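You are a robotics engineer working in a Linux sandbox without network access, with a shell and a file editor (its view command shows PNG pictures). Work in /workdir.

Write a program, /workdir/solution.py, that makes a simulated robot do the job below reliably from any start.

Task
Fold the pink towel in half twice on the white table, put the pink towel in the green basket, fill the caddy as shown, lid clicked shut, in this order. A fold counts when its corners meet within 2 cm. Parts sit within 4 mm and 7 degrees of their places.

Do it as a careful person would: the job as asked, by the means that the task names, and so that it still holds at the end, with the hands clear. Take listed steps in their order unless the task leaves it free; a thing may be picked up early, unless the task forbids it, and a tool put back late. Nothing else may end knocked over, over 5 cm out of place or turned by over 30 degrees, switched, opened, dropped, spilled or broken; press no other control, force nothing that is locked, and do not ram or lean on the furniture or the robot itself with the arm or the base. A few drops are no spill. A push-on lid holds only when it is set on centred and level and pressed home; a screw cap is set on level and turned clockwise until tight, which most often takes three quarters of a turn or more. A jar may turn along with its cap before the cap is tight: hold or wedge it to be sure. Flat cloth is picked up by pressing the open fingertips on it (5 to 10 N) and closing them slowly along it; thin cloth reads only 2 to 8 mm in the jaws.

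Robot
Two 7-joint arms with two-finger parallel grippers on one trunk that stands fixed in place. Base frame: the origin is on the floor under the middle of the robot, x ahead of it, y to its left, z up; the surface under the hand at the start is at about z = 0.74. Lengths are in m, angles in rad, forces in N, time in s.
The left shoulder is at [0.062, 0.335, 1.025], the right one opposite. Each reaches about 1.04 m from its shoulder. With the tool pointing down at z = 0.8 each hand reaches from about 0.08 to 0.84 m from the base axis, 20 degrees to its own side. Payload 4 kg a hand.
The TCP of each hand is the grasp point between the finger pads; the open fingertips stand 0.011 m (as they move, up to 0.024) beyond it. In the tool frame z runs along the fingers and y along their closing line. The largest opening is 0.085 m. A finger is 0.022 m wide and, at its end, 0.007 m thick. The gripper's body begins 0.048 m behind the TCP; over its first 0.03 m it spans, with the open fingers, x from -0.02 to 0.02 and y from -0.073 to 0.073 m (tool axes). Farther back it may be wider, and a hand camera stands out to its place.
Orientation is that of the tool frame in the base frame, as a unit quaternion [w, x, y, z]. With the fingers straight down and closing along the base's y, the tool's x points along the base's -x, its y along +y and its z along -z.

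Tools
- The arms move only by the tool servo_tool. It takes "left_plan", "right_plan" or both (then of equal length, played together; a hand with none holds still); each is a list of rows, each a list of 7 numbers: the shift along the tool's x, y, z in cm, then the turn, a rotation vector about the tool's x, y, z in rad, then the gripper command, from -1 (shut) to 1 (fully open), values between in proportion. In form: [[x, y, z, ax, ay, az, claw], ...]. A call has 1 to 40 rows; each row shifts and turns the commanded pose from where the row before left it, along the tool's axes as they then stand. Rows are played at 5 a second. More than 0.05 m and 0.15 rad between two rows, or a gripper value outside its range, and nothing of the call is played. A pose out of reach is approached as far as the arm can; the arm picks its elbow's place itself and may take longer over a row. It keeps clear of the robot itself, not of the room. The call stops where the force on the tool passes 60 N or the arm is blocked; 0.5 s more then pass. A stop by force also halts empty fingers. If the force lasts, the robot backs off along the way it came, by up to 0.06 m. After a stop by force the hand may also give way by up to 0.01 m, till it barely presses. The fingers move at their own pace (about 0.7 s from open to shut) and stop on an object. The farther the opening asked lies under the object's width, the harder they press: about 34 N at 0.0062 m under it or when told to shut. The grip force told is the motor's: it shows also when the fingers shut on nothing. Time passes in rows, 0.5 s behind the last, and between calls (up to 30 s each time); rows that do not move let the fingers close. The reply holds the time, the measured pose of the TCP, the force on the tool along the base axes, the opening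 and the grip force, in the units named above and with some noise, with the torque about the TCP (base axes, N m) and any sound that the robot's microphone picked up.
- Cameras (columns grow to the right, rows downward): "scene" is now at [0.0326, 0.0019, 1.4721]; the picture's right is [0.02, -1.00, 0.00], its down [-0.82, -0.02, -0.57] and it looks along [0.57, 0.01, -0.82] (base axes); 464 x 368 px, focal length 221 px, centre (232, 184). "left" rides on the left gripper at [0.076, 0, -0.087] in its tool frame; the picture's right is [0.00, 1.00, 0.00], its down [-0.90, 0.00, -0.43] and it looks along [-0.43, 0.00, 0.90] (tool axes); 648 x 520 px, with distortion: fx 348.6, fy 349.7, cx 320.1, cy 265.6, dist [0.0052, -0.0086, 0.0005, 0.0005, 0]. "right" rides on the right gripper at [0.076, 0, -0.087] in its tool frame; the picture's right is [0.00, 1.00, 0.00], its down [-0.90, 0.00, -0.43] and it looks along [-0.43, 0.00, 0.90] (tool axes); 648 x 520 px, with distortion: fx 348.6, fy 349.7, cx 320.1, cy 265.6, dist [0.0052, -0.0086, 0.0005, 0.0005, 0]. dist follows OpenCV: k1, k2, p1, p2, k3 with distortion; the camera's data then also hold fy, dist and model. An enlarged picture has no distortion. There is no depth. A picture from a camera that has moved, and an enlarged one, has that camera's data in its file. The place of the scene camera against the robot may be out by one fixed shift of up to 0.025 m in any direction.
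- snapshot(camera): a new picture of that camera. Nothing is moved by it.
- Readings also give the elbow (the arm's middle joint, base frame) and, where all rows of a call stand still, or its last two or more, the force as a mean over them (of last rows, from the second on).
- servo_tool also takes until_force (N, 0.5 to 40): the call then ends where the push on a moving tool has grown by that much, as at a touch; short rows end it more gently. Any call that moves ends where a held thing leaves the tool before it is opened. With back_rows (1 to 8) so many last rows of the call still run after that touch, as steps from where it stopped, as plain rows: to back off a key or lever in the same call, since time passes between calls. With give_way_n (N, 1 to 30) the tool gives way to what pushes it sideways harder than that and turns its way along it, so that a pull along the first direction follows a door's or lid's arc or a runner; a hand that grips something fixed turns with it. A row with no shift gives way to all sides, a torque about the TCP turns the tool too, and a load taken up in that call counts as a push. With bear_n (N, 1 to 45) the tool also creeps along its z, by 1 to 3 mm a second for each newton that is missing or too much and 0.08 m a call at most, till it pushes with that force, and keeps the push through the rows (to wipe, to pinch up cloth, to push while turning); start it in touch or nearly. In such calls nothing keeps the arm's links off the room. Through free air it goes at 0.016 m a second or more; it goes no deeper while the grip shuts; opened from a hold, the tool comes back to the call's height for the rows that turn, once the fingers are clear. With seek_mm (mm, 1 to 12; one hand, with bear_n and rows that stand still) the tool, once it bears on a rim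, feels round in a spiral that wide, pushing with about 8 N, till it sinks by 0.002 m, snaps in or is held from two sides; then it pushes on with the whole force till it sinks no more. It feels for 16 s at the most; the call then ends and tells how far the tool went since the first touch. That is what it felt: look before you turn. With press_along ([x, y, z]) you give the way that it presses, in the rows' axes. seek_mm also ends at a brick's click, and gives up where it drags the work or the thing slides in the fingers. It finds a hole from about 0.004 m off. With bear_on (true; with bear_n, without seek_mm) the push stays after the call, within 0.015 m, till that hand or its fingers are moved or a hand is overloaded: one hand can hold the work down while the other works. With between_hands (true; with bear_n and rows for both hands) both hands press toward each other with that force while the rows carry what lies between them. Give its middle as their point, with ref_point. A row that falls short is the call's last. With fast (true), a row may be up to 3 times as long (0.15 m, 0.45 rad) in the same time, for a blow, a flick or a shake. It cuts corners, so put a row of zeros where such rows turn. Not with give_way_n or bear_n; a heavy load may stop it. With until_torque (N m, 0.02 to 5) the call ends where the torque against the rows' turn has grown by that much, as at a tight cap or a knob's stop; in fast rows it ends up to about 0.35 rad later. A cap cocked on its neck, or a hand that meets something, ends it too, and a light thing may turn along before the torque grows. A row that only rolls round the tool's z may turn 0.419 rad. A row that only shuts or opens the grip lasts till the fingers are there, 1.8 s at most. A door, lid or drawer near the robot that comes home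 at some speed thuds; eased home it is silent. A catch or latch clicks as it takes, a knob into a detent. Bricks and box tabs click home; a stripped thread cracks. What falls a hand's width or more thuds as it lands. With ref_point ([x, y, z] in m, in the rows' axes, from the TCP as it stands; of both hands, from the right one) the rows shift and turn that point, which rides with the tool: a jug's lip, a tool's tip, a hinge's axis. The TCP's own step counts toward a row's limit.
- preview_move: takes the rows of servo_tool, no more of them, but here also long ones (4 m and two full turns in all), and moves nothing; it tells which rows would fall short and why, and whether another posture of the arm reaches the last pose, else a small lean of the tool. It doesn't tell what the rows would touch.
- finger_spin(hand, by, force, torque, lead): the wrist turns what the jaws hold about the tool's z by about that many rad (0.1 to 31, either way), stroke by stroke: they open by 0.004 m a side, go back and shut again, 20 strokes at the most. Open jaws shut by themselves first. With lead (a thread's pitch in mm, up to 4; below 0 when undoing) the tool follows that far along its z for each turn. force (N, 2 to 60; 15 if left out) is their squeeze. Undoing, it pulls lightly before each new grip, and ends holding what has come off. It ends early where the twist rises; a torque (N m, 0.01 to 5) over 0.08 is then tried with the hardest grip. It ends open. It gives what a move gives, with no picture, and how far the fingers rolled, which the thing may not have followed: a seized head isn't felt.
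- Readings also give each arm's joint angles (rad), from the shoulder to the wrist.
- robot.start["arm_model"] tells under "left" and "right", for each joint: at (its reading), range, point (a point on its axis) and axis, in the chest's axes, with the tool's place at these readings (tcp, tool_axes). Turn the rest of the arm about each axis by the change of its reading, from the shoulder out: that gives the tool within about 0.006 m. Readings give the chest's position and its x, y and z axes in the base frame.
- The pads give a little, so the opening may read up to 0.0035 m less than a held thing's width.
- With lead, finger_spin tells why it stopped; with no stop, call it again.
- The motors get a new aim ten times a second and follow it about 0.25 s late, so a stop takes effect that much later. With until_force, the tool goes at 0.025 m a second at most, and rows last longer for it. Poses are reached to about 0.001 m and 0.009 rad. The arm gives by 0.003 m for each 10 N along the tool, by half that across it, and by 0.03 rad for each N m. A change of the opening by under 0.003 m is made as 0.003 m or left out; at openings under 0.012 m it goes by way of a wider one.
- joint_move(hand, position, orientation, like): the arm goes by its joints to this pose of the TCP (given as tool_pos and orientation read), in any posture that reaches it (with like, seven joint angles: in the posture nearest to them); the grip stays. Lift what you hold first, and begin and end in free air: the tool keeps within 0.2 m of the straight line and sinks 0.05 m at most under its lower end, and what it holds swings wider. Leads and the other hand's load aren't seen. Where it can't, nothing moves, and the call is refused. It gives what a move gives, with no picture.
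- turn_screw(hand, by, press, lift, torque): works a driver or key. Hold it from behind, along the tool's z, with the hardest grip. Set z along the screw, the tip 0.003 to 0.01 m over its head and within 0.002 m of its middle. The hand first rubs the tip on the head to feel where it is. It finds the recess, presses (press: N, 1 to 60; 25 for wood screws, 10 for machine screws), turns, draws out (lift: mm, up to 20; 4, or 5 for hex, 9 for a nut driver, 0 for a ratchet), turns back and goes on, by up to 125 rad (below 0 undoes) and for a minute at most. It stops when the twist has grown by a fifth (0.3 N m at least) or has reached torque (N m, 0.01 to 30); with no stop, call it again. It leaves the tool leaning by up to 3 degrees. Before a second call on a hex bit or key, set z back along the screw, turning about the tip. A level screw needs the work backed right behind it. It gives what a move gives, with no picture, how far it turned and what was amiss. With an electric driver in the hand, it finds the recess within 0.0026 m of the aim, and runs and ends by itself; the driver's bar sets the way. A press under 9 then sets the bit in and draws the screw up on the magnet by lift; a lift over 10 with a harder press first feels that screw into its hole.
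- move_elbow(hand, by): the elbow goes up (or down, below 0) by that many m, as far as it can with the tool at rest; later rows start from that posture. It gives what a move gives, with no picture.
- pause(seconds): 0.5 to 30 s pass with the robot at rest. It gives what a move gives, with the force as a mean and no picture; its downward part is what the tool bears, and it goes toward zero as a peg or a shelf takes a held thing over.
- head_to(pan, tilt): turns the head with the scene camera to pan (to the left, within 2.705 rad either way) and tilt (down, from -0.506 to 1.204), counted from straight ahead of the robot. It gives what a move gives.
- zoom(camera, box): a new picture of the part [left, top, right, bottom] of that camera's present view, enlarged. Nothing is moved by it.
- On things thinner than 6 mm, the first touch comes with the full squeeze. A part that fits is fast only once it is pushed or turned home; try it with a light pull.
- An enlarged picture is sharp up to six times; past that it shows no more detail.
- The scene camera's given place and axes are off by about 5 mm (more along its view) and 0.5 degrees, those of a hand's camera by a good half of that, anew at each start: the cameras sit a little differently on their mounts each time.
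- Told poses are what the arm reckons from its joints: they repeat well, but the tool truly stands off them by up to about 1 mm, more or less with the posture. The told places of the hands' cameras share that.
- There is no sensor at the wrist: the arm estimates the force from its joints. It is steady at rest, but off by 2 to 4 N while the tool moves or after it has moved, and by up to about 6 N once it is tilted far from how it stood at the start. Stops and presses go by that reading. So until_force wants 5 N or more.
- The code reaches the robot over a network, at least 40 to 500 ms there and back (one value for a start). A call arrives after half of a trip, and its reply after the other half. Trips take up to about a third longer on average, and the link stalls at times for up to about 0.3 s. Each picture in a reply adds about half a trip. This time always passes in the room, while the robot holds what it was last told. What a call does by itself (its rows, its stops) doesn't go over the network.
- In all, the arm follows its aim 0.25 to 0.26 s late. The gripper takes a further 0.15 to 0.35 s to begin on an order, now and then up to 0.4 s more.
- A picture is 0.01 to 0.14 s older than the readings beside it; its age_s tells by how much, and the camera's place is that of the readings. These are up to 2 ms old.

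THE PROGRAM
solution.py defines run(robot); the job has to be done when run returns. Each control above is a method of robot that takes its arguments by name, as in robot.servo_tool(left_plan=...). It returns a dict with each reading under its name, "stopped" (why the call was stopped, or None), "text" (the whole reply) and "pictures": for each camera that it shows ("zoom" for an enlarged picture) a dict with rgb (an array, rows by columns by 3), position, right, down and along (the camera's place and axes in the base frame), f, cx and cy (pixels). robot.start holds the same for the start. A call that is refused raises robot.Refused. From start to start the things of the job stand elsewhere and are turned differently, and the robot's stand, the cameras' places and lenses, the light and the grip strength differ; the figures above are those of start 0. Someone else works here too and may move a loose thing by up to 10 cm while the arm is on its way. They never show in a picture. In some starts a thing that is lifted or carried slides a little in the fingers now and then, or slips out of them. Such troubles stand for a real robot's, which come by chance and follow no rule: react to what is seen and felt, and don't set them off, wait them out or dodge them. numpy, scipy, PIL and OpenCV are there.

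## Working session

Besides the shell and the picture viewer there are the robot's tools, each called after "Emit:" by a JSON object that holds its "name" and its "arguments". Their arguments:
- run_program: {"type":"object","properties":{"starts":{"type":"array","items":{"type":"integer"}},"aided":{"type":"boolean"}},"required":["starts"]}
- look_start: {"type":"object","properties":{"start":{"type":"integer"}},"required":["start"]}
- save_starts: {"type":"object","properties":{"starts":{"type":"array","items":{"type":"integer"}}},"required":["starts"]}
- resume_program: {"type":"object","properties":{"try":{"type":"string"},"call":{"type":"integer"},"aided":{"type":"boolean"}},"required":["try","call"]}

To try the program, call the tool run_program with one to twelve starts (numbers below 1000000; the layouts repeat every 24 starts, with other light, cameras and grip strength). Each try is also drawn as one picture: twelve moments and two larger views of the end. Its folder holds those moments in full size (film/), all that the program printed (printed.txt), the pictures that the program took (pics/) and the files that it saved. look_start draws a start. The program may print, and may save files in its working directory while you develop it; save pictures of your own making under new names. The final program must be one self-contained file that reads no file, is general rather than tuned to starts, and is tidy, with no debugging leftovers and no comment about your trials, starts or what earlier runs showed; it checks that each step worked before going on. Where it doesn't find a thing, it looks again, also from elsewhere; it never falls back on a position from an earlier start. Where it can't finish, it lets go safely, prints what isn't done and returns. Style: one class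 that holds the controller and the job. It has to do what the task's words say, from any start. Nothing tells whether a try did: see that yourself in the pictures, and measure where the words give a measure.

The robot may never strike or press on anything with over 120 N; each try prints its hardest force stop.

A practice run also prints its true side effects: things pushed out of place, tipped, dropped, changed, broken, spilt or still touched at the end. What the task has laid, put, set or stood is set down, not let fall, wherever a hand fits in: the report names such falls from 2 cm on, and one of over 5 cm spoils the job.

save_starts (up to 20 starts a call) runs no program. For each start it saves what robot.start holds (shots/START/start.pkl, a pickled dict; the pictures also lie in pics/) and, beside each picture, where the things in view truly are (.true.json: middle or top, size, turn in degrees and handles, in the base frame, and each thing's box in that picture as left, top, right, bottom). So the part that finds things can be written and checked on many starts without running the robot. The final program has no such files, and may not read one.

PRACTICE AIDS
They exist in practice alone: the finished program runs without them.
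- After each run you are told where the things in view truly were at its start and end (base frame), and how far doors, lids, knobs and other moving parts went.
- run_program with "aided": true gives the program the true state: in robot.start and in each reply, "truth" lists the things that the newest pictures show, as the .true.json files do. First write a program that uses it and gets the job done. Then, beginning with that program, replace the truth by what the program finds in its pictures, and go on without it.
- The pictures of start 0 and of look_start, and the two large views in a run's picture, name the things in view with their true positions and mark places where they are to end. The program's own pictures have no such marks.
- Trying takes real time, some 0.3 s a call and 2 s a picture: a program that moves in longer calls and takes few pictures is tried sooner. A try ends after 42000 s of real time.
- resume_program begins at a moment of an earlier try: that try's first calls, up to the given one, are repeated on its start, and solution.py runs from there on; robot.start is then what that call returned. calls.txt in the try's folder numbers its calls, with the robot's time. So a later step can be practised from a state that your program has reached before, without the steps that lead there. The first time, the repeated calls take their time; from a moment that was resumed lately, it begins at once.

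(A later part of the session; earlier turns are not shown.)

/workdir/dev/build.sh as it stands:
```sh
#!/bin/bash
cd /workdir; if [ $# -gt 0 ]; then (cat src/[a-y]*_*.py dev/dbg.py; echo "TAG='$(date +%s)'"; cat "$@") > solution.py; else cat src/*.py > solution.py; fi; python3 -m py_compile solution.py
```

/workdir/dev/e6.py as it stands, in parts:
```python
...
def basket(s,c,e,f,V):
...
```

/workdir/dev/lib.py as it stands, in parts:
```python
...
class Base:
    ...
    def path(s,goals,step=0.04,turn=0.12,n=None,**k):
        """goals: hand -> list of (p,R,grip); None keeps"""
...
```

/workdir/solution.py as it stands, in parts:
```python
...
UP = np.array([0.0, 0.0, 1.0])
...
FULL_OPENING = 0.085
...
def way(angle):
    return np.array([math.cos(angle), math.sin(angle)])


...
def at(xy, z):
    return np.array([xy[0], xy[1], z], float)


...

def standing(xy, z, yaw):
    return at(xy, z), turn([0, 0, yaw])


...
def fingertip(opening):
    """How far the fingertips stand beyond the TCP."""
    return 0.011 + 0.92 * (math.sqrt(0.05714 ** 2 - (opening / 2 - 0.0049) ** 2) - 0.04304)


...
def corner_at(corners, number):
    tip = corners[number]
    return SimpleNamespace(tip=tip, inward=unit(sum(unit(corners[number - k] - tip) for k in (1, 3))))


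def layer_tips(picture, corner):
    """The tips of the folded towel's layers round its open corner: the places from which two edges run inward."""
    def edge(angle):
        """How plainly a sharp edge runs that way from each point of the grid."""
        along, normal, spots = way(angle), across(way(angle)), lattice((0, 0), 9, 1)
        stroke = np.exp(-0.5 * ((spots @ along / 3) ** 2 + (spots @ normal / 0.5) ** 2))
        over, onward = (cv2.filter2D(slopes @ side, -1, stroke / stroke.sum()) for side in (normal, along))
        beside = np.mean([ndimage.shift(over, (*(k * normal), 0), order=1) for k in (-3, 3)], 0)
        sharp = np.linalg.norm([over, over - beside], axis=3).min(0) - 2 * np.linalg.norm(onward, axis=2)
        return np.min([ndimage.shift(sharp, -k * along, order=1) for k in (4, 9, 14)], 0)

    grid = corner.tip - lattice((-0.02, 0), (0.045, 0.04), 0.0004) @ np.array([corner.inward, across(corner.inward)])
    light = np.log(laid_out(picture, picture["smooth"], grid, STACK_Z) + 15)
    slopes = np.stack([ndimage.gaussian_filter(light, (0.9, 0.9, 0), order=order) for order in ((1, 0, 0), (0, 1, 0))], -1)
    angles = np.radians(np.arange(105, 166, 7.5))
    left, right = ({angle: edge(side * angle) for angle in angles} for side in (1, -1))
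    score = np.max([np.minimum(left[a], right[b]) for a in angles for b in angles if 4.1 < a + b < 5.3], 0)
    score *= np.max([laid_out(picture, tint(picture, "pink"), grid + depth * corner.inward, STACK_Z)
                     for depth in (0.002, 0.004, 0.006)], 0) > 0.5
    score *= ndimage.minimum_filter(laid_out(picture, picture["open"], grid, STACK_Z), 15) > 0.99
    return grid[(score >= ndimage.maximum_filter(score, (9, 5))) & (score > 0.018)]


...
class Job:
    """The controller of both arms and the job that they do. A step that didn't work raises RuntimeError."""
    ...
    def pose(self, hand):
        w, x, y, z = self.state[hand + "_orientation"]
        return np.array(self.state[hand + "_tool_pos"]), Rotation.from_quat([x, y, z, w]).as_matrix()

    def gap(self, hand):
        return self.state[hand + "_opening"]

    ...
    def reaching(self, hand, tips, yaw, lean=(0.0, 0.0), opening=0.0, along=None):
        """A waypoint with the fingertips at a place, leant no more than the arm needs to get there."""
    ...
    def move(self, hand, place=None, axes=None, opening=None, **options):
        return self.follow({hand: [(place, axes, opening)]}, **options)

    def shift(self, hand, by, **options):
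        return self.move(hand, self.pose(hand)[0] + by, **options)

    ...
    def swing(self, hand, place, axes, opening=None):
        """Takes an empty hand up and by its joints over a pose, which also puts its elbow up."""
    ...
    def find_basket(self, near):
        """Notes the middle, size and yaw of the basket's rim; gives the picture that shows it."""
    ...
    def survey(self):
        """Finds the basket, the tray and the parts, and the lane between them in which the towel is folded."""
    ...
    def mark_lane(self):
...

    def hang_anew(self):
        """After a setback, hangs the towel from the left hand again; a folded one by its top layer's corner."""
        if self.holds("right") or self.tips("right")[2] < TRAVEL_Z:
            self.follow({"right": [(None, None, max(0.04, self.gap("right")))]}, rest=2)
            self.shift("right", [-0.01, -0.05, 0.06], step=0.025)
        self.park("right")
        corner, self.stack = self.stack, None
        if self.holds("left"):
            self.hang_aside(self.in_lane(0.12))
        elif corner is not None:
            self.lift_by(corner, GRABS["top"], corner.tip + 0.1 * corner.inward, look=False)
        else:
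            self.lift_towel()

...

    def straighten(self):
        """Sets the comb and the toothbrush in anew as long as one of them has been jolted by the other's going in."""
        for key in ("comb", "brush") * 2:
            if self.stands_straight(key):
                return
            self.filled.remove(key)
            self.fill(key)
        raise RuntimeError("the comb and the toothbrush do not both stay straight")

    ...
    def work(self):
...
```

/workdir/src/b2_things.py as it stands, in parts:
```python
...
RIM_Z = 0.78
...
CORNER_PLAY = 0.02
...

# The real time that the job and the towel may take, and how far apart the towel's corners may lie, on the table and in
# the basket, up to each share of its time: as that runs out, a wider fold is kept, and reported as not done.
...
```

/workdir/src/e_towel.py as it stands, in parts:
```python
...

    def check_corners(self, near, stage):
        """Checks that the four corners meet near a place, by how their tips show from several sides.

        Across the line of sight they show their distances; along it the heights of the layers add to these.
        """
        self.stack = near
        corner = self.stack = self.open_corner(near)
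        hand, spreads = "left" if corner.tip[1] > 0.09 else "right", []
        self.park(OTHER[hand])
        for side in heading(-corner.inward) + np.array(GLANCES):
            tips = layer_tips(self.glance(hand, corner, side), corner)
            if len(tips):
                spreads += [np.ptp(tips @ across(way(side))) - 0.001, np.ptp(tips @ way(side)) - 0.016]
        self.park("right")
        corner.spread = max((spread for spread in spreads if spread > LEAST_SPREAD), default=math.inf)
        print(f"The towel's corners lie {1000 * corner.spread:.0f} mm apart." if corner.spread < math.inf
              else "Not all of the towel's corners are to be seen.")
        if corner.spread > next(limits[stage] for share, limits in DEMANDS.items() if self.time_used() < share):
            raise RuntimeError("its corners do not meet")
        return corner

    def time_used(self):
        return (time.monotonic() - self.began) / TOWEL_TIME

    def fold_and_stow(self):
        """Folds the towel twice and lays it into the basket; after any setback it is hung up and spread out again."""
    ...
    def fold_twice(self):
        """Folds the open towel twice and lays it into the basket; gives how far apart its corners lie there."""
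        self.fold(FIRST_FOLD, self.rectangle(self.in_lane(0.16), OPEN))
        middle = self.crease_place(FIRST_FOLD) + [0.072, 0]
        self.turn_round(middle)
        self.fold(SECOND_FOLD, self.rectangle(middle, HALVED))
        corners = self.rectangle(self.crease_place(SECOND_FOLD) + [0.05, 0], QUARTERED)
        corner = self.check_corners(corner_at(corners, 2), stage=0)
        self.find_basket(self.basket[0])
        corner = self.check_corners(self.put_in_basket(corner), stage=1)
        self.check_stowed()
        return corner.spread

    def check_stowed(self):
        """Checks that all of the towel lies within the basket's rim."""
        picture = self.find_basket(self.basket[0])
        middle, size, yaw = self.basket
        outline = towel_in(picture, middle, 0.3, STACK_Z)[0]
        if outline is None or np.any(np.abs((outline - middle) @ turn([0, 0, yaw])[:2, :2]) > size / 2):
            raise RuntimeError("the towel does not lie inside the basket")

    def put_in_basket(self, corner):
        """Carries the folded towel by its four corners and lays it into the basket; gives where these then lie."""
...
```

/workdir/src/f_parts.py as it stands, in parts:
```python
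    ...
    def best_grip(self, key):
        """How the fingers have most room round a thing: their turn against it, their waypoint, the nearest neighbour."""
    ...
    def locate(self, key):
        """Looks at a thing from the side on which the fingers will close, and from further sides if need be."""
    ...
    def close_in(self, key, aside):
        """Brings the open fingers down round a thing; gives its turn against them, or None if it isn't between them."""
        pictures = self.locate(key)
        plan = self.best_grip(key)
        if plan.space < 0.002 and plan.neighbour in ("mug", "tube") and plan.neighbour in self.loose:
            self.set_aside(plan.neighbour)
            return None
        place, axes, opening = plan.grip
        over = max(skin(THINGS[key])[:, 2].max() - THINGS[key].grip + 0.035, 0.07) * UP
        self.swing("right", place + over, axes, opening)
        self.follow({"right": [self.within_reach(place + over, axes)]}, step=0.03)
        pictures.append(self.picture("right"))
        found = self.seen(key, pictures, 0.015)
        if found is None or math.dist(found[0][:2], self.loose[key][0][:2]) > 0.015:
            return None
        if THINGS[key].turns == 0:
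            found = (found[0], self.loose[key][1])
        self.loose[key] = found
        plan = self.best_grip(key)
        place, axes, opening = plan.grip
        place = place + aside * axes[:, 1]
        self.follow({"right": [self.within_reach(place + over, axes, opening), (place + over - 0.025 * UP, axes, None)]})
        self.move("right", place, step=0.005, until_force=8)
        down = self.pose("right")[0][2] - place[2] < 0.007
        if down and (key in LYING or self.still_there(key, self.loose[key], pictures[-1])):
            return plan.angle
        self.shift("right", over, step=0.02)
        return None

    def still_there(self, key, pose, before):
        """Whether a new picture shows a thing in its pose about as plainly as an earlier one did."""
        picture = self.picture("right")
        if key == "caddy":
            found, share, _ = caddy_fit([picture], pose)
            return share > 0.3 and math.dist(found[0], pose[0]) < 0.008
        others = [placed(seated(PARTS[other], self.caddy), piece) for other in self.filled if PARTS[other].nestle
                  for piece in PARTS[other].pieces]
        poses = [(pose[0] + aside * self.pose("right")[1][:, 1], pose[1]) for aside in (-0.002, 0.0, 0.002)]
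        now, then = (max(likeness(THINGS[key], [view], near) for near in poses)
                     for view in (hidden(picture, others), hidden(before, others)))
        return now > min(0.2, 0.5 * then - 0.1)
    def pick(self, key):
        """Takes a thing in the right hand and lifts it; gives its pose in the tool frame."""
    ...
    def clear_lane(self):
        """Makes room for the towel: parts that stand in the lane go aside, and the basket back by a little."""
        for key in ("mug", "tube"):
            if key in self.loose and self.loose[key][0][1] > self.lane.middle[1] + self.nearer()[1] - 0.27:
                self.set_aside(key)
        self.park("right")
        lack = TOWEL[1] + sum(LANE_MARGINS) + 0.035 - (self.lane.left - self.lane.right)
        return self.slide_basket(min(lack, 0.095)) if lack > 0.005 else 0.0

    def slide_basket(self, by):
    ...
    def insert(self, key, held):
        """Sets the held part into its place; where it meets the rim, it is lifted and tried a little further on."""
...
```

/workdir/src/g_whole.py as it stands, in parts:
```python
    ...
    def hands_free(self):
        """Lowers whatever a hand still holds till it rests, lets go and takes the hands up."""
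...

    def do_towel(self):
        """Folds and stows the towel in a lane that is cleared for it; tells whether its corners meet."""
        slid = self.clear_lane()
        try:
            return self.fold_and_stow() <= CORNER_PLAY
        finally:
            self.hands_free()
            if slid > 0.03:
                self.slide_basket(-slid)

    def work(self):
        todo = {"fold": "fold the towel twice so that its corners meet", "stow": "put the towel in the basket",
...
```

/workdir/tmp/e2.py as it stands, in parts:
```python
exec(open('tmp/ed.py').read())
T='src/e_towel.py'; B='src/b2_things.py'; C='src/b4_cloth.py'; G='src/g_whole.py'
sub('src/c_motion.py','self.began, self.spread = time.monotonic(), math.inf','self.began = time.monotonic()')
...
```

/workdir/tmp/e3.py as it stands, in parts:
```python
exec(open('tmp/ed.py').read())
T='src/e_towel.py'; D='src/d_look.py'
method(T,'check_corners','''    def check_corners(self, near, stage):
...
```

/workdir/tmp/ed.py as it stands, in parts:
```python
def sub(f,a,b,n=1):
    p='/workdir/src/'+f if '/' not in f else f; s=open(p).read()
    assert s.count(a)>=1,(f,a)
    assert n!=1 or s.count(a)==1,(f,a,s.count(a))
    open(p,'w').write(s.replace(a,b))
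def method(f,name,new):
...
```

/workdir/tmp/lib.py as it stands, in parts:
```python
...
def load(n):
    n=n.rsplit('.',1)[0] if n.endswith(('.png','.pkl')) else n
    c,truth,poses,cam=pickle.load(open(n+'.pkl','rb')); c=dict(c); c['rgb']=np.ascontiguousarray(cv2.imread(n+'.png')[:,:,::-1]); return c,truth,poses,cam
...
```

View /workdir/tmp/m1.png

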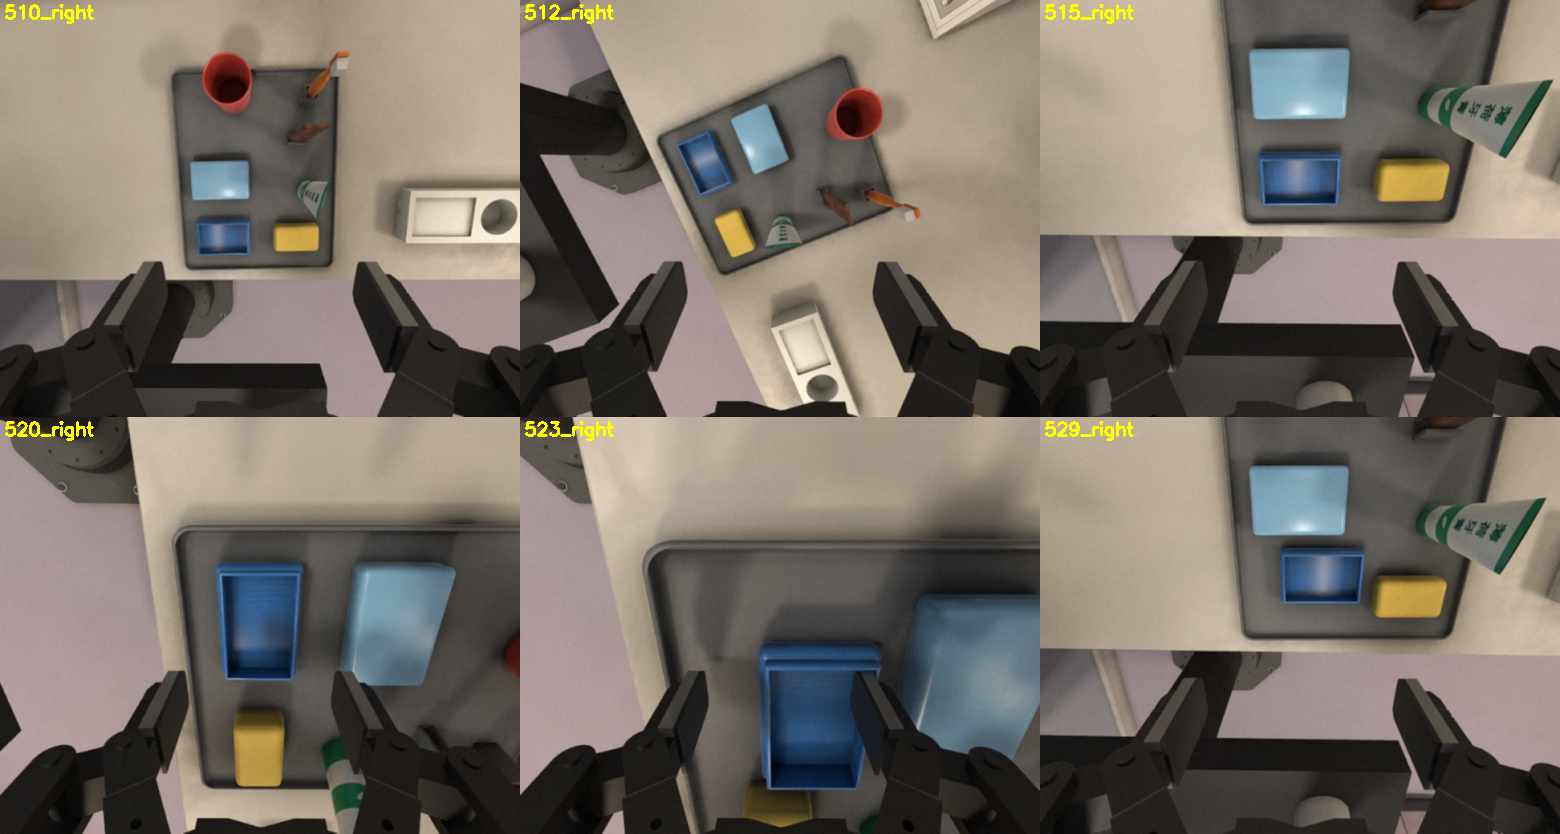

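```bash
cd /workdir; cp -r src tmp/src_086; python3 - <<'E'
import sys; sys.path.insert(0,'tmp')
from ed import sub, method
s=open('src/b2_things.py').read()
s=s[:s.index('# The real time that the job')]+'''# The real time that the job and the towel may take, and how far apart the folded towel's corners may lie up to each
# share of its time: as that runs out, a wider fold is kept, and reported as not done.
JOB_TIME = 40000
TOWEL_TIME = 27000
DEMANDS = {0.4: CORNER_PLAY, 0.6: 0.023, 0.85: 0.028, math.inf: math.inf}


'''
open('src/b2_things.py','w').write(s)
sub('e_towel.py','''    def check_corners(self, near, stage):
        """Checks that the four corners meet near a place, by how their tips show from several sides.
''','''    def measure_corners(self, near):
        """Finds the four corners near a place and how far apart they lie, by how their tips show from several sides.
''')
sub('e_towel.py','''        if corner.spread > next(limits[stage] for share, limits in DEMANDS.items() if self.time_used() < share):
            raise RuntimeError("its corners do not meet")
''','')
sub('e_towel.py','''        corner = self.check_corners(corner_at(corners, 2), stage=0)
        self.find_basket(self.basket[0])
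        corner = self.check_corners(self.put_in_basket(corner), stage=1)
        self.check_stowed()
        return corner.spread
''','''        corner = self.measure_corners(corner_at(corners, 2))
        if corner.spread > next(limit for share, limit in DEMANDS.items() if self.time_used() < share):
            raise RuntimeError("its corners do not meet")
        self.find_basket(self.basket[0])
        stowed = self.measure_corners(self.put_in_basket(corner))
        self.check_stowed()
        return max(corner.spread, stowed.spread)
''')
sub('e_towel.py','gives how far apart its corners lie there.','gives how far apart its corners lie at the most.')
sub('f_parts.py','''        down = self.pose("right")[0][2] - place[2] < 0.007
''','''        crowded = key == "dish" and plan.space < 0 and plan.neighbour in self.loose
        down = self.pose("right")[0][2] - place[2] < (0.004 if crowded else 0.007)
''')
sub('f_parts.py','''        self.shift("right", over, step=0.02)
        return None

''','''        self.shift("right", over, step=0.02)
        if crowded and not down:
            self.draw_dish(self.loose[key][0] - self.loose[plan.neighbour][0], axes)
        return None

    def draw_dish(self, away, axes):
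        """Draws the soap dish sideways with the shut fingers inside it, to make room for them beside it."""
        place, side = self.loose["dish"][0] + 0.01 * UP - fingertip(0) * axes[:, 2], self.loose["dish"][1][:, 1]
        self.move("right", place + 0.05 * UP, axes, 0.0, rest=4)
        if self.move("right", place, step=0.005, until_force=8) is None:
            self.shift("right", 0.036 * np.sign(away @ side) * side, step=0.005, until_force=8)
        self.shift("right", at((place - self.pose("right")[0]) / 6, 0.06), step=0.02)

''')
sub('f_parts.py','''        return self.slide_basket(min(lack, 0.095)) if lack > 0.005 else 0.0
''','''        if lack > 0.005:
            self.slide_basket(1, min(lack, 0.095))
''')
method('f_parts.py','slide_basket','''
    def slide_basket(self, axis, by):
        """Pushes the basket along x (axis 0) or y (axis 1), with both fingers against its inner wall."""
        middle, size, yaw = self.basket
        side, travel = way(yaw + axis * math.pi / 2) * np.sign(by), by * np.eye(2)[axis]
        wall = middle + side * (size[axis] / 2 - 0.018)
        start, end = (self.reaching("left", at(place, RIM_Z - 0.012), yaw - axis * math.pi / 2,
                                    0.35 * side * (travel[1] > 0), FULL_OPENING)
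                      for place in (wall - 0.012 * side, wall + travel))
        self.swing("left", *start)
        self.move("left", start[0] + 0.04 * UP, start[1])
        if self.move("left", *start, step=0.005, until_force=8) is None:
            self.move("left", *end, step=0.005, until_force=15)
        self.shift("left", at(-0.006 * side, 0.06), step=0.02)
        self.find_basket(middle + travel)
        self.mark_lane()

    def return_basket(self, home):
        """Slides the basket back to where it stood, if it is no longer there."""
        for axis in (0, 1, 0, 1):
            by = (home - self.basket[0])[axis]
            if abs(by) > 0.03:
                self.slide_basket(axis, by)
''')
method('g_whole.py','do_towel','''
    def do_towel(self):
        """Folds and stows the towel in a lane that is cleared for it; tells whether its corners meet."""
        home = self.basket[0]
        self.clear_lane()
        try:
            return self.fold_and_stow() <= CORNER_PLAY
        finally:
            self.hands_free()
            self.return_basket(home)
''')
E
dev/build.sh && python3 tmp/names.py && cp solution.py tmp/final_a.py && grep -n "check_corners\|slide_basket" solution.py
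cat > dev/q1.py <<'E'


def run(robot):
    s = Job(robot); s.deadline = s.began + 720
    def say(*a): print('[r%d]' % (time.monotonic() - s.began), *a)
    try:
        s.survey(); say('survey')
        if s.basket[0][0] > 0.5:
            dish = s.loose["dish"]; home = dish
            for _ in range(2):
                plan = s.best_grip("dish"); place, axes, _o = plan.grip
                s.swing("right", place + 0.07 * UP, axes)
                s.draw_dish(s.loose["lid"][0] - dish[0], axes)
                s.locate("dish"); say('staged', s.loose["dish"][0].round(3), s.loose["lid"][0].round(3), s.best_grip("dish").space)
                if s.best_grip("dish").space < -0.004: break
            draw = s.draw_dish
            def drawn(*a):
                say('draw'); draw(*a)
            s.draw_dish = drawn
            held = s.pick("dish"); say('picked', s.gap("right"), s.loose["dish"][0].round(3))
        else:
            home = s.basket[0]; say('home', home.round(3))
            s.slide_basket(0, -0.055); say(s.basket[0].round(3))
            s.slide_basket(1, 0.05); say(s.basket[0].round(3))
            s.return_basket(home); say('back', s.basket[0].round(3), s.basket[2])
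    except Exception as e:
        import traceback; say(traceback.format_exc()[-600:])
    raise SystemError("end of the test")
E
cat tmp/final_a.py dev/q1.py > solution.py; python3 -m py_compile solution.py && echo built
```

```text
undefined set()
unknown attrs set()
unused set() {'work'}
1706:            self.slide_basket(1, min(lack, 0.095))
1708:    def slide_basket(self, axis, by):
1729:                self.slide_basket(axis, by)
built
```

Emit:
{"name": "run_program", "arguments": {"starts": [16,13,0,17], "aided": true}}

```text
start 16: the program crashed; ended at 104 s after 57 calls; force stops 0; side effects: travel dish is still touched; picture: runs/087_start16/film.png
truly, at the start (base frame, m): pink towel middle [0.548, -0.042, 0.764], its own corners [[0.576, -0.021, 0.743], [0.477, 0.029, 0.743], [0.507, -0.19, 0.743], [0.682, -0.069, 0.77]], 38% lying open; white table top [0.78, -0.31, 0.74], turned -90.0 degrees; green basket top [0.527, 0.295, 0.744], turned -89.0 degrees; wash caddy middle [0.645, 0.007, 0.758], turned 64.0 degrees; blue soap dish middle [0.448, -0.283, 0.754], turned -89.0 degrees; yellow soap middle [0.45, -0.396, 0.757], turned -89.0 degrees; red tooth mug middle [0.659, -0.302, 0.788], turned -127.0 degrees; toothpaste tube middle [0.522, -0.411, 0.806], turned 164.0 degrees; wooden comb middle [0.598, -0.395, 0.819], turned -89.0 degrees; orange toothbrush middle [0.653, -0.409, 0.833], turned -89.0 degrees; soap dish lid middle [0.537, -0.281, 0.755], turned -89.0 degrees; grey toiletries tray middle [0.544, -0.336, 0.762], turned -89.0 degrees; green basket middle [0.527, 0.295, 0.76], turned -89.0 degrees; wash caddy leaflet middle [0.891, -0.024, 0.873], turned -85.0 degrees
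truly, at the end (base frame, m): pink towel middle [0.548, -0.042, 0.764], its own corners [[0.576, -0.021, 0.743], [0.477, 0.029, 0.743], [0.507, -0.19, 0.743], [0.682, -0.069, 0.77]], 38% lying open; white table top [0.78, -0.31, 0.74], turned -90.0 degrees; green basket top [0.527, 0.295, 0.744], turned -89.0 degrees; wash caddy middle [0.645, 0.007, 0.758], turned 64.0 degrees; blue soap dish middle [0.454, -0.284, 0.814], turned -87.0 degrees; yellow soap middle [0.45, -0.396, 0.757], turned -89.0 degrees; red tooth mug middle [0.659, -0.302, 0.788], turned -127.0 degrees; toothpaste tube middle [0.522, -0.411, 0.806], turned 164.0 degrees; wooden comb middle [0.598, -0.395, 0.819], turned -89.0 degrees; orange toothbrush middle [0.653, -0.409, 0.833], turned -89.0 degrees; soap dish lid middle [0.538, -0.281, 0.755], turned -89.0 degrees; grey toiletries tray middle [0.544, -0.336, 0.762], turned -89.0 degrees; green basket middle [0.527, 0.295, 0.76], turned -89.0 degrees
[r85] survey
[r151] staged [ 0.477 -0.286  0.744] [ 0.541 -0.281  0.744] -0.00889988091786749
[r200] draw
[r297] picked 0.0561 [ 0.455 -0.286  0.744]
Traceback (most recent call last):
  File "solution.py", line 1940, in run
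    raise SystemError("end of the test")
SystemError: end of the test

start 13: the program crashed; ended at 123 s after 57 calls; force stops 0; side effects: travel dish is still touched; picture: runs/087_start13/film.png
truly, at the start (base frame, m): pink towel middle [0.516, 0.106, 0.757], its own corners [[0.563, 0.118, 0.743], [0.461, 0.211, 0.747], [0.444, -0.026, 0.743], [0.638, 0.015, 0.744]], 43% lying open; white table top [0.78, -0.21, 0.74], turned -90.0 degrees; green basket top [0.516, 0.428, 0.744], turned -83.0 degrees; wash caddy middle [0.703, 0.089, 0.758], turned 96.0 degrees; blue soap dish middle [0.489, -0.194, 0.754], turned -87.0 degrees; yellow soap middle [0.494, -0.306, 0.757], turned -87.0 degrees; red tooth mug middle [0.687, -0.166, 0.788], turned -19.0 degrees; toothpaste tube middle [0.637, -0.078, 0.802], turned -3.0 degrees; wooden comb middle [0.643, -0.301, 0.819], turned -87.0 degrees; orange toothbrush middle [0.697, -0.314, 0.833], turned -87.0 degrees; soap dish lid middle [0.579, -0.189, 0.755], turned -87.0 degrees; green basket middle [0.516, 0.428, 0.76], turned -83.0 degrees; grey toiletries tray middle [0.586, -0.244, 0.762], turned -87.0 degrees
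truly, at the end (base frame, m): pink towel middle [0.516, 0.106, 0.757], its own corners [[0.563, 0.118, 0.743], [0.461, 0.211, 0.747], [0.444, -0.026, 0.743], [0.638, 0.015, 0.744]], 43% lying open; green basket top [0.516, 0.428, 0.744], turned -83.0 degrees; wash caddy middle [0.703, 0.089, 0.758], turned 96.0 degrees; blue soap dish middle [0.493, -0.194, 0.814], turned -87.0 degrees; yellow soap middle [0.494, -0.306, 0.757], turned -87.0 degrees; red tooth mug middle [0.687, -0.166, 0.788], turned -19.0 degrees; toothpaste tube middle [0.637, -0.078, 0.802], turned -3.0 degrees; wooden comb middle [0.643, -0.301, 0.819], turned -87.0 degrees; orange toothbrush middle [0.697, -0.314, 0.833], turned -87.0 degrees; soap dish lid middle [0.578, -0.189, 0.755], turned -87.0 degrees; grey toiletries tray middle [0.586, -0.244, 0.762], turned -87.0 degrees; green basket middle [0.516, 0.428, 0.76], turned -83.0 degrees
[r100] survey
[r169] staged [ 0.516 -0.196  0.744] [ 0.58  -0.191  0.744] -0.00689988091786749
[r229] draw
[r338] picked 0.0559 [ 0.493 -0.193  0.744]
Traceback (most recent call last):
  File "solution.py", line 1940, in run
    raise SystemError("end of the test")
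SystemError: end of the test

start 0: the program crashed; ended at 112 s after 48 calls; force stops 0; side effects: none; picture: runs/087_start0/film.png
truly, at the start (base frame, m): pink towel middle [0.487, -0.048, 0.757], its own corners [[0.515, -0.036, 0.743], [0.418, 0.044, 0.744], [0.443, -0.177, 0.743], [0.621, -0.115, 0.744]], 42% lying open; white table top [0.73, -0.31, 0.74], turned -90.0 degrees; green basket top [0.473, 0.22, 0.744], turned -94.0 degrees; wash caddy middle [0.661, -0.01, 0.758], turned -83.0 degrees; blue soap dish middle [0.439, -0.246, 0.754], turned -102.0 degrees; yellow soap middle [0.416, -0.356, 0.757], turned -102.0 degrees; red tooth mug middle [0.657, -0.263, 0.788], turned 134.0 degrees; toothpaste tube middle [0.496, -0.453, 0.802], turned -17.0 degrees; wooden comb middle [0.559, -0.389, 0.819], turned -102.0 degrees; orange toothbrush middle [0.61, -0.415, 0.833], turned -102.0 degrees; soap dish lid middle [0.532, -0.256, 0.755], turned -96.0 degrees; grey toiletries tray middle [0.521, -0.319, 0.762], turned -102.0 degrees; green basket middle [0.473, 0.22, 0.76], turned -94.0 degrees; wash caddy leaflet middle [0.867, -0.018, 0.873], turned -95.0 degrees
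truly, at the end (base frame, m): pink towel middle [0.487, -0.048, 0.757], its own corners [[0.515, -0.036, 0.743], [0.418, 0.044, 0.744], [0.443, -0.177, 0.743], [0.621, -0.115, 0.744]], 42% lying open; white table top [0.73, -0.31, 0.74], turned -90.0 degrees; green basket top [0.466, 0.227, 0.744], turned -96.0 degrees; wash caddy middle [0.661, -0.01, 0.758], turned -83.0 degrees; blue soap dish middle [0.439, -0.246, 0.754], turned -102.0 degrees; yellow soap middle [0.416, -0.356, 0.757], turned -102.0 degrees; red tooth mug middle [0.657, -0.263, 0.788], turned 134.0 degrees; toothpaste tube middle [0.496, -0.453, 0.802], turned -17.0 degrees; wooden comb middle [0.559, -0.389, 0.819], turned -102.0 degrees; orange toothbrush middle [0.61, -0.415, 0.833], turned -102.0 degrees; soap dish lid middle [0.532, -0.256, 0.755], turned -96.0 degrees; green basket middle [0.466, 0.227, 0.76], turned -96.0 degrees; grey toiletries tray middle [0.521, -0.319, 0.762], turned -102.0 degrees
[r95] survey
[r95] home [0.473 0.223]
[r133] [0.423 0.224]
[r204] [0.425 0.269]
[r298] back [0.466 0.23 ] -0.10487697834183018
Traceback (most recent call last):
  File "solution.py", line 1940, in run
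    raise SystemError("end of the test")
SystemError: end of the test

start 17: the program crashed; ended at 100 s after 48 calls; force stops 0; side effects: none; picture: runs/087_start17/film.png
truly, at the start (base frame, m): pink towel middle [0.439, 0.3, 0.766], its own corners [[0.467, 0.307, 0.743], [0.375, 0.383, 0.743], [0.346, 0.163, 0.743], [0.566, 0.212, 0.771]], 44% lying open; white table top [0.68, -0.01, 0.74], turned -90.0 degrees; green basket top [0.41, 0.602, 0.744], turned -91.0 degrees; wash caddy middle [0.53, 0.271, 0.758], turned 7.0 degrees; blue soap dish middle [0.379, 0.006, 0.754], turned -85.0 degrees; yellow soap middle [0.389, -0.107, 0.757], turned -85.0 degrees; red tooth mug middle [0.598, -0.033, 0.788], turned 126.0 degrees; toothpaste tube middle [0.469, 0.131, 0.802], turned -131.0 degrees; wooden comb middle [0.537, -0.096, 0.819], turned -85.0 degrees; orange toothbrush middle [0.592, -0.107, 0.833], turned -85.0 degrees; soap dish lid middle [0.469, 0.013, 0.755], turned -85.0 degrees; green basket middle [0.41, 0.602, 0.76], turned -91.0 degrees; grey toiletries tray middle [0.479, -0.041, 0.762], turned -85.0 degrees
truly, at the end (base frame, m): pink towel middle [0.439, 0.3, 0.766], its own corners [[0.467, 0.307, 0.743], [0.375, 0.383, 0.743], [0.346, 0.163, 0.743], [0.566, 0.212, 0.771]], 44% lying open; white table top [0.68, -0.01, 0.74], turned -90.0 degrees; green basket top [0.407, 0.606, 0.744], turned -92.0 degrees; wash caddy middle [0.53, 0.271, 0.758], turned 7.0 degrees; blue soap dish middle [0.379, 0.006, 0.754], turned -85.0 degrees; yellow soap middle [0.389, -0.107, 0.757], turned -85.0 degrees; red tooth mug middle [0.598, -0.033, 0.788], turned 126.0 degrees; toothpaste tube middle [0.469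, 0.131, 0.802], turned -131.0 degrees; wooden comb middle [0.537, -0.096, 0.819], turned -85.0 degrees; orange toothbrush middle [0.592, -0.107, 0.833], turned -85.0 degrees; soap dish lid middle [0.469, 0.013, 0.755], turned -85.0 degrees; grey toiletries tray middle [0.479, -0.041, 0.762], turned -85.0 degrees; green basket middle [0.407, 0.606, 0.76], turned -92.0 degrees
[r91] survey
[r91] home [0.412 0.603]
[r122] [0.363 0.603]
[r167] [0.363 0.65 ]
[r257] back [0.409 0.607] -0.032246624538912694
Traceback (most recent call last):
  File "solution.py", line 1940, in run
    raise SystemError("end of the test")
SystemError: end of the test
```

```bash
cd /workdir; cp tmp/final_a.py solution.py
```

```text
(no output)
```

```bash
cd /workdir; python3 - <<'E'
import runpy, pickle, glob, numpy as np, math
from types import SimpleNamespace as NS
g=runpy.run_path('tmp/final_a.py'); Job=g['Job']
class Refused(Exception): pass
start=pickle.load(open(sorted(glob.glob('shots/*/start.pkl'))[0],'rb'))
def trial(spreads,share):
    j=Job(NS(start=start,Refused=Refused)); log=[]
    j.basket=(np.array([.45,.3]),np.array([.24,.27]),0.); j.tray=g['standing']([.5,-.3],.74,0); j.mark_lane()
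    for n in 'survey park lift_towel move_caddy hang_anew opposite_corner spread_out fold turn_round find_basket check_stowed hands_free measure_caddy find_parts fill straighten slide_basket'.split():
        setattr(j,n,(lambda n:lambda *a,**k:log.append(n))(n))
    j.rectangle=lambda m,s: m+np.array([[-1,1],[-1,-1],[1,-1],[1,1]])*s.size/2
    j.open_corner=lambda c:c; j.put_in_basket=lambda c:(log.append('put'),c)[1]; j.time_used=lambda:share
    seq=iter(np.repeat(spreads,3)); j.glance=lambda h,c,side:(next(seq),side)
    Job.measure_corners.__globals__['layer_tips']=lambda p,c:np.array([[0,0],(p[0]+.001)*g['across'](g['way'](p[1]))])
    j.work(); print('   ',[x for x in log if x in('put','hang_anew','straighten')])
trial([.026,.018,.019],.1); trial([.026,.031],.7); trial([.04,.05],.95)
E
cat > dev/q2.py <<'E'


def run(robot):
    s = Job(robot); s.deadline = s.began + 540
    s.work()
    raise SystemError("end of the test")
E
cat tmp/final_a.py dev/q2.py > solution.py; python3 -m py_compile solution.py && echo built
```

```text
The towel's corners lie 26 mm apart.
Setback with the towel: its corners do not meet
The towel's corners lie 18 mm apart.
The towel's corners lie 19 mm apart.
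The job is done.
    ['hang_anew', 'put', 'straighten']
The towel's corners lie 26 mm apart.
The towel's corners lie 31 mm apart.
Not done: fold the towel twice so that its corners meet.
    ['put', 'straighten']
The towel's corners lie 40 mm apart.
The towel's corners lie 50 mm apart.
Not done: fold the towel twice so that its corners meet.
    ['put', 'straighten']
built
```

Emit:
{"name": "run_program", "arguments": {"starts": [0,7], "aided": true}}

```text
start 0: the program crashed; ended at 188 s after 76 calls; force stops 0; side effects: none; picture: runs/088_start0/film.png
truly, at the start (base frame, m): pink towel middle [0.487, -0.048, 0.757], its own corners [[0.515, -0.036, 0.743], [0.418, 0.044, 0.744], [0.443, -0.177, 0.743], [0.621, -0.115, 0.744]], 42% lying open; white table top [0.73, -0.31, 0.74], turned -90.0 degrees; green basket top [0.473, 0.22, 0.744], turned -94.0 degrees; wash caddy middle [0.661, -0.01, 0.758], turned -83.0 degrees; blue soap dish middle [0.439, -0.246, 0.754], turned -102.0 degrees; yellow soap middle [0.416, -0.356, 0.757], turned -102.0 degrees; red tooth mug middle [0.657, -0.263, 0.788], turned 134.0 degrees; toothpaste tube middle [0.496, -0.453, 0.802], turned -17.0 degrees; wooden comb middle [0.559, -0.389, 0.819], turned -102.0 degrees; orange toothbrush middle [0.61, -0.415, 0.833], turned -102.0 degrees; soap dish lid middle [0.532, -0.256, 0.755], turned -96.0 degrees; grey toiletries tray middle [0.521, -0.319, 0.762], turned -102.0 degrees; green basket middle [0.473, 0.22, 0.76], turned -94.0 degrees; wash caddy leaflet middle [0.867, -0.018, 0.873], turned -95.0 degrees
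truly, at the end (base frame, m): pink towel middle [0.452, 0.075, 0.777], its own corners [[0.444, 0.059, 0.743], [0.471, 0.133, 0.747], [0.39, 0.139, 0.764], [0.461, 0.099, 0.755]], 21% lying open; white table top [0.73, -0.31, 0.74], turned -90.0 degrees; green basket top [0.467, 0.213, 0.744], turned -91.0 degrees; wash caddy middle [0.661, -0.01, 0.758], turned -83.0 degrees; blue soap dish middle [0.439, -0.246, 0.754], turned -102.0 degrees; yellow soap middle [0.416, -0.356, 0.757], turned -102.0 degrees; red tooth mug middle [0.585, -0.579, 0.784], turned 45.0 degrees; toothpaste tube middle [0.496, -0.453, 0.802], turned -17.0 degrees; wooden comb middle [0.558, -0.388, 0.819], turned -102.0 degrees; orange toothbrush middle [0.61, -0.415, 0.833], turned -102.0 degrees; soap dish lid middle [0.532, -0.256, 0.755], turned -96.0 degrees; wash caddy leaflet middle [0.867, -0.018, 0.873], turned -95.0 degrees; green basket middle [0.467, 0.213, 0.76], turned -91.0 degrees; grey toiletries tray middle [0.521, -0.319, 0.762], turned -102.0 degrees
Stopped, because the time is up.
Not done: fold the towel twice so that its corners meet, put the towel in the basket, set in the soap dish, set in the soap, set in the lid, set in the mug, set in the toothpaste, set in the comb, set in the toothbrush, stand the comb and the toothbrush straight.
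Traceback (most recent call last):
  File "solution.py", line 1918, in run
    raise SystemError("end of the test")
SystemError: end of the test

start 7: the program crashed; ended at 155 s after 57 calls; force stops 0; side effects: none; picture: runs/088_start7/film.png
truly, at the start (base frame, m): pink towel middle [0.388, 0.041, 0.76], its own corners [[0.419, 0.046, 0.743], [0.33, 0.132, 0.746], [0.309, -0.09, 0.743], [0.497, -0.002, 0.78]], 37% lying open; white table top [0.68, -0.31, 0.74], turned -90.0 degrees; green basket top [0.416, 0.31, 0.744], turned -90.0 degrees; wash caddy middle [0.552, -0.029, 0.758], turned 25.0 degrees; blue soap dish middle [0.375, -0.265, 0.754], turned -90.0 degrees; yellow soap middle [0.375, -0.378, 0.757], turned -90.0 degrees; red tooth mug middle [0.508, -0.17, 0.784], turned 90.0 degrees; toothpaste tube middle [0.598, -0.304, 0.806], turned -127.0 degrees; wooden comb middle [0.524, -0.38, 0.819], turned -90.0 degrees; orange toothbrush middle [0.578, -0.395, 0.833], turned -90.0 degrees; soap dish lid middle [0.503, -0.28, 0.755], turned -58.0 degrees; grey toiletries tray middle [0.47, -0.32, 0.762], turned -90.0 degrees; green basket middle [0.416, 0.31, 0.76], turned -90.0 degrees; wash caddy leaflet middle [0.845, -0.039, 0.873], turned -89.0 degrees
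truly, at the end (base frame, m): pink towel middle [0.386, 0.161, 0.777], its own corners [[0.371, 0.15, 0.743], [0.424, 0.23, 0.747], [0.466, 0.179, 0.81], [0.427, 0.225, 0.768]], 22% lying open; white table top [0.68, -0.31, 0.74], turned -90.0 degrees; green basket top [0.416, 0.31, 0.744], turned -90.0 degrees; wash caddy middle [0.552, -0.029, 0.758], turned 25.0 degrees; blue soap dish middle [0.375, -0.265, 0.754], turned -90.0 degrees; yellow soap middle [0.375, -0.378, 0.757], turned -90.0 degrees; red tooth mug middle [0.56, -0.576, 0.784], turned -22.0 degrees; toothpaste tube middle [0.598, -0.304, 0.806], turned -127.0 degrees; wooden comb middle [0.524, -0.38, 0.819], turned -90.0 degrees; orange toothbrush middle [0.578, -0.395, 0.833], turned -90.0 degrees; soap dish lid middle [0.503, -0.28, 0.755], turned -58.0 degrees; green basket middle [0.416, 0.31, 0.76], turned -90.0 degrees; wash caddy leaflet middle [0.845, -0.039, 0.873], turned -89.0 degrees; grey toiletries tray middle [0.47, -0.32, 0.762], turned -90.0 degrees
Stopped, because the time is up.
Not done: fold the towel twice so that its corners meet, put the towel in the basket, set in the soap dish, set in the soap, set in the lid, set in the mug, set in the toothpaste, set in the comb, set in the toothbrush, stand the comb and the toothbrush straight.
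Traceback (most recent call last):
  File "solution.py", line 1918, in run
    raise SystemError("end of the test")
SystemError: end of the test
```

```bash
cd /workdir; dev/build.sh; cmp solution.py tmp/final_a.py && echo "final in place"; grep -n -E "JOB_TIME =|TOWEL_TIME =|DEMANDS =|SystemError|truth|pickle|open\(" solution.py; tail -4 solution.py
```

```text
final in place
252:JOB_TIME = 40000
253:TOWEL_TIME = 27000
254:DEMANDS = {0.4: CORNER_PLAY, 0.6: 0.023, 0.85: 0.028, math.inf: math.inf}


def run(robot):
    Job(robot).work()
```

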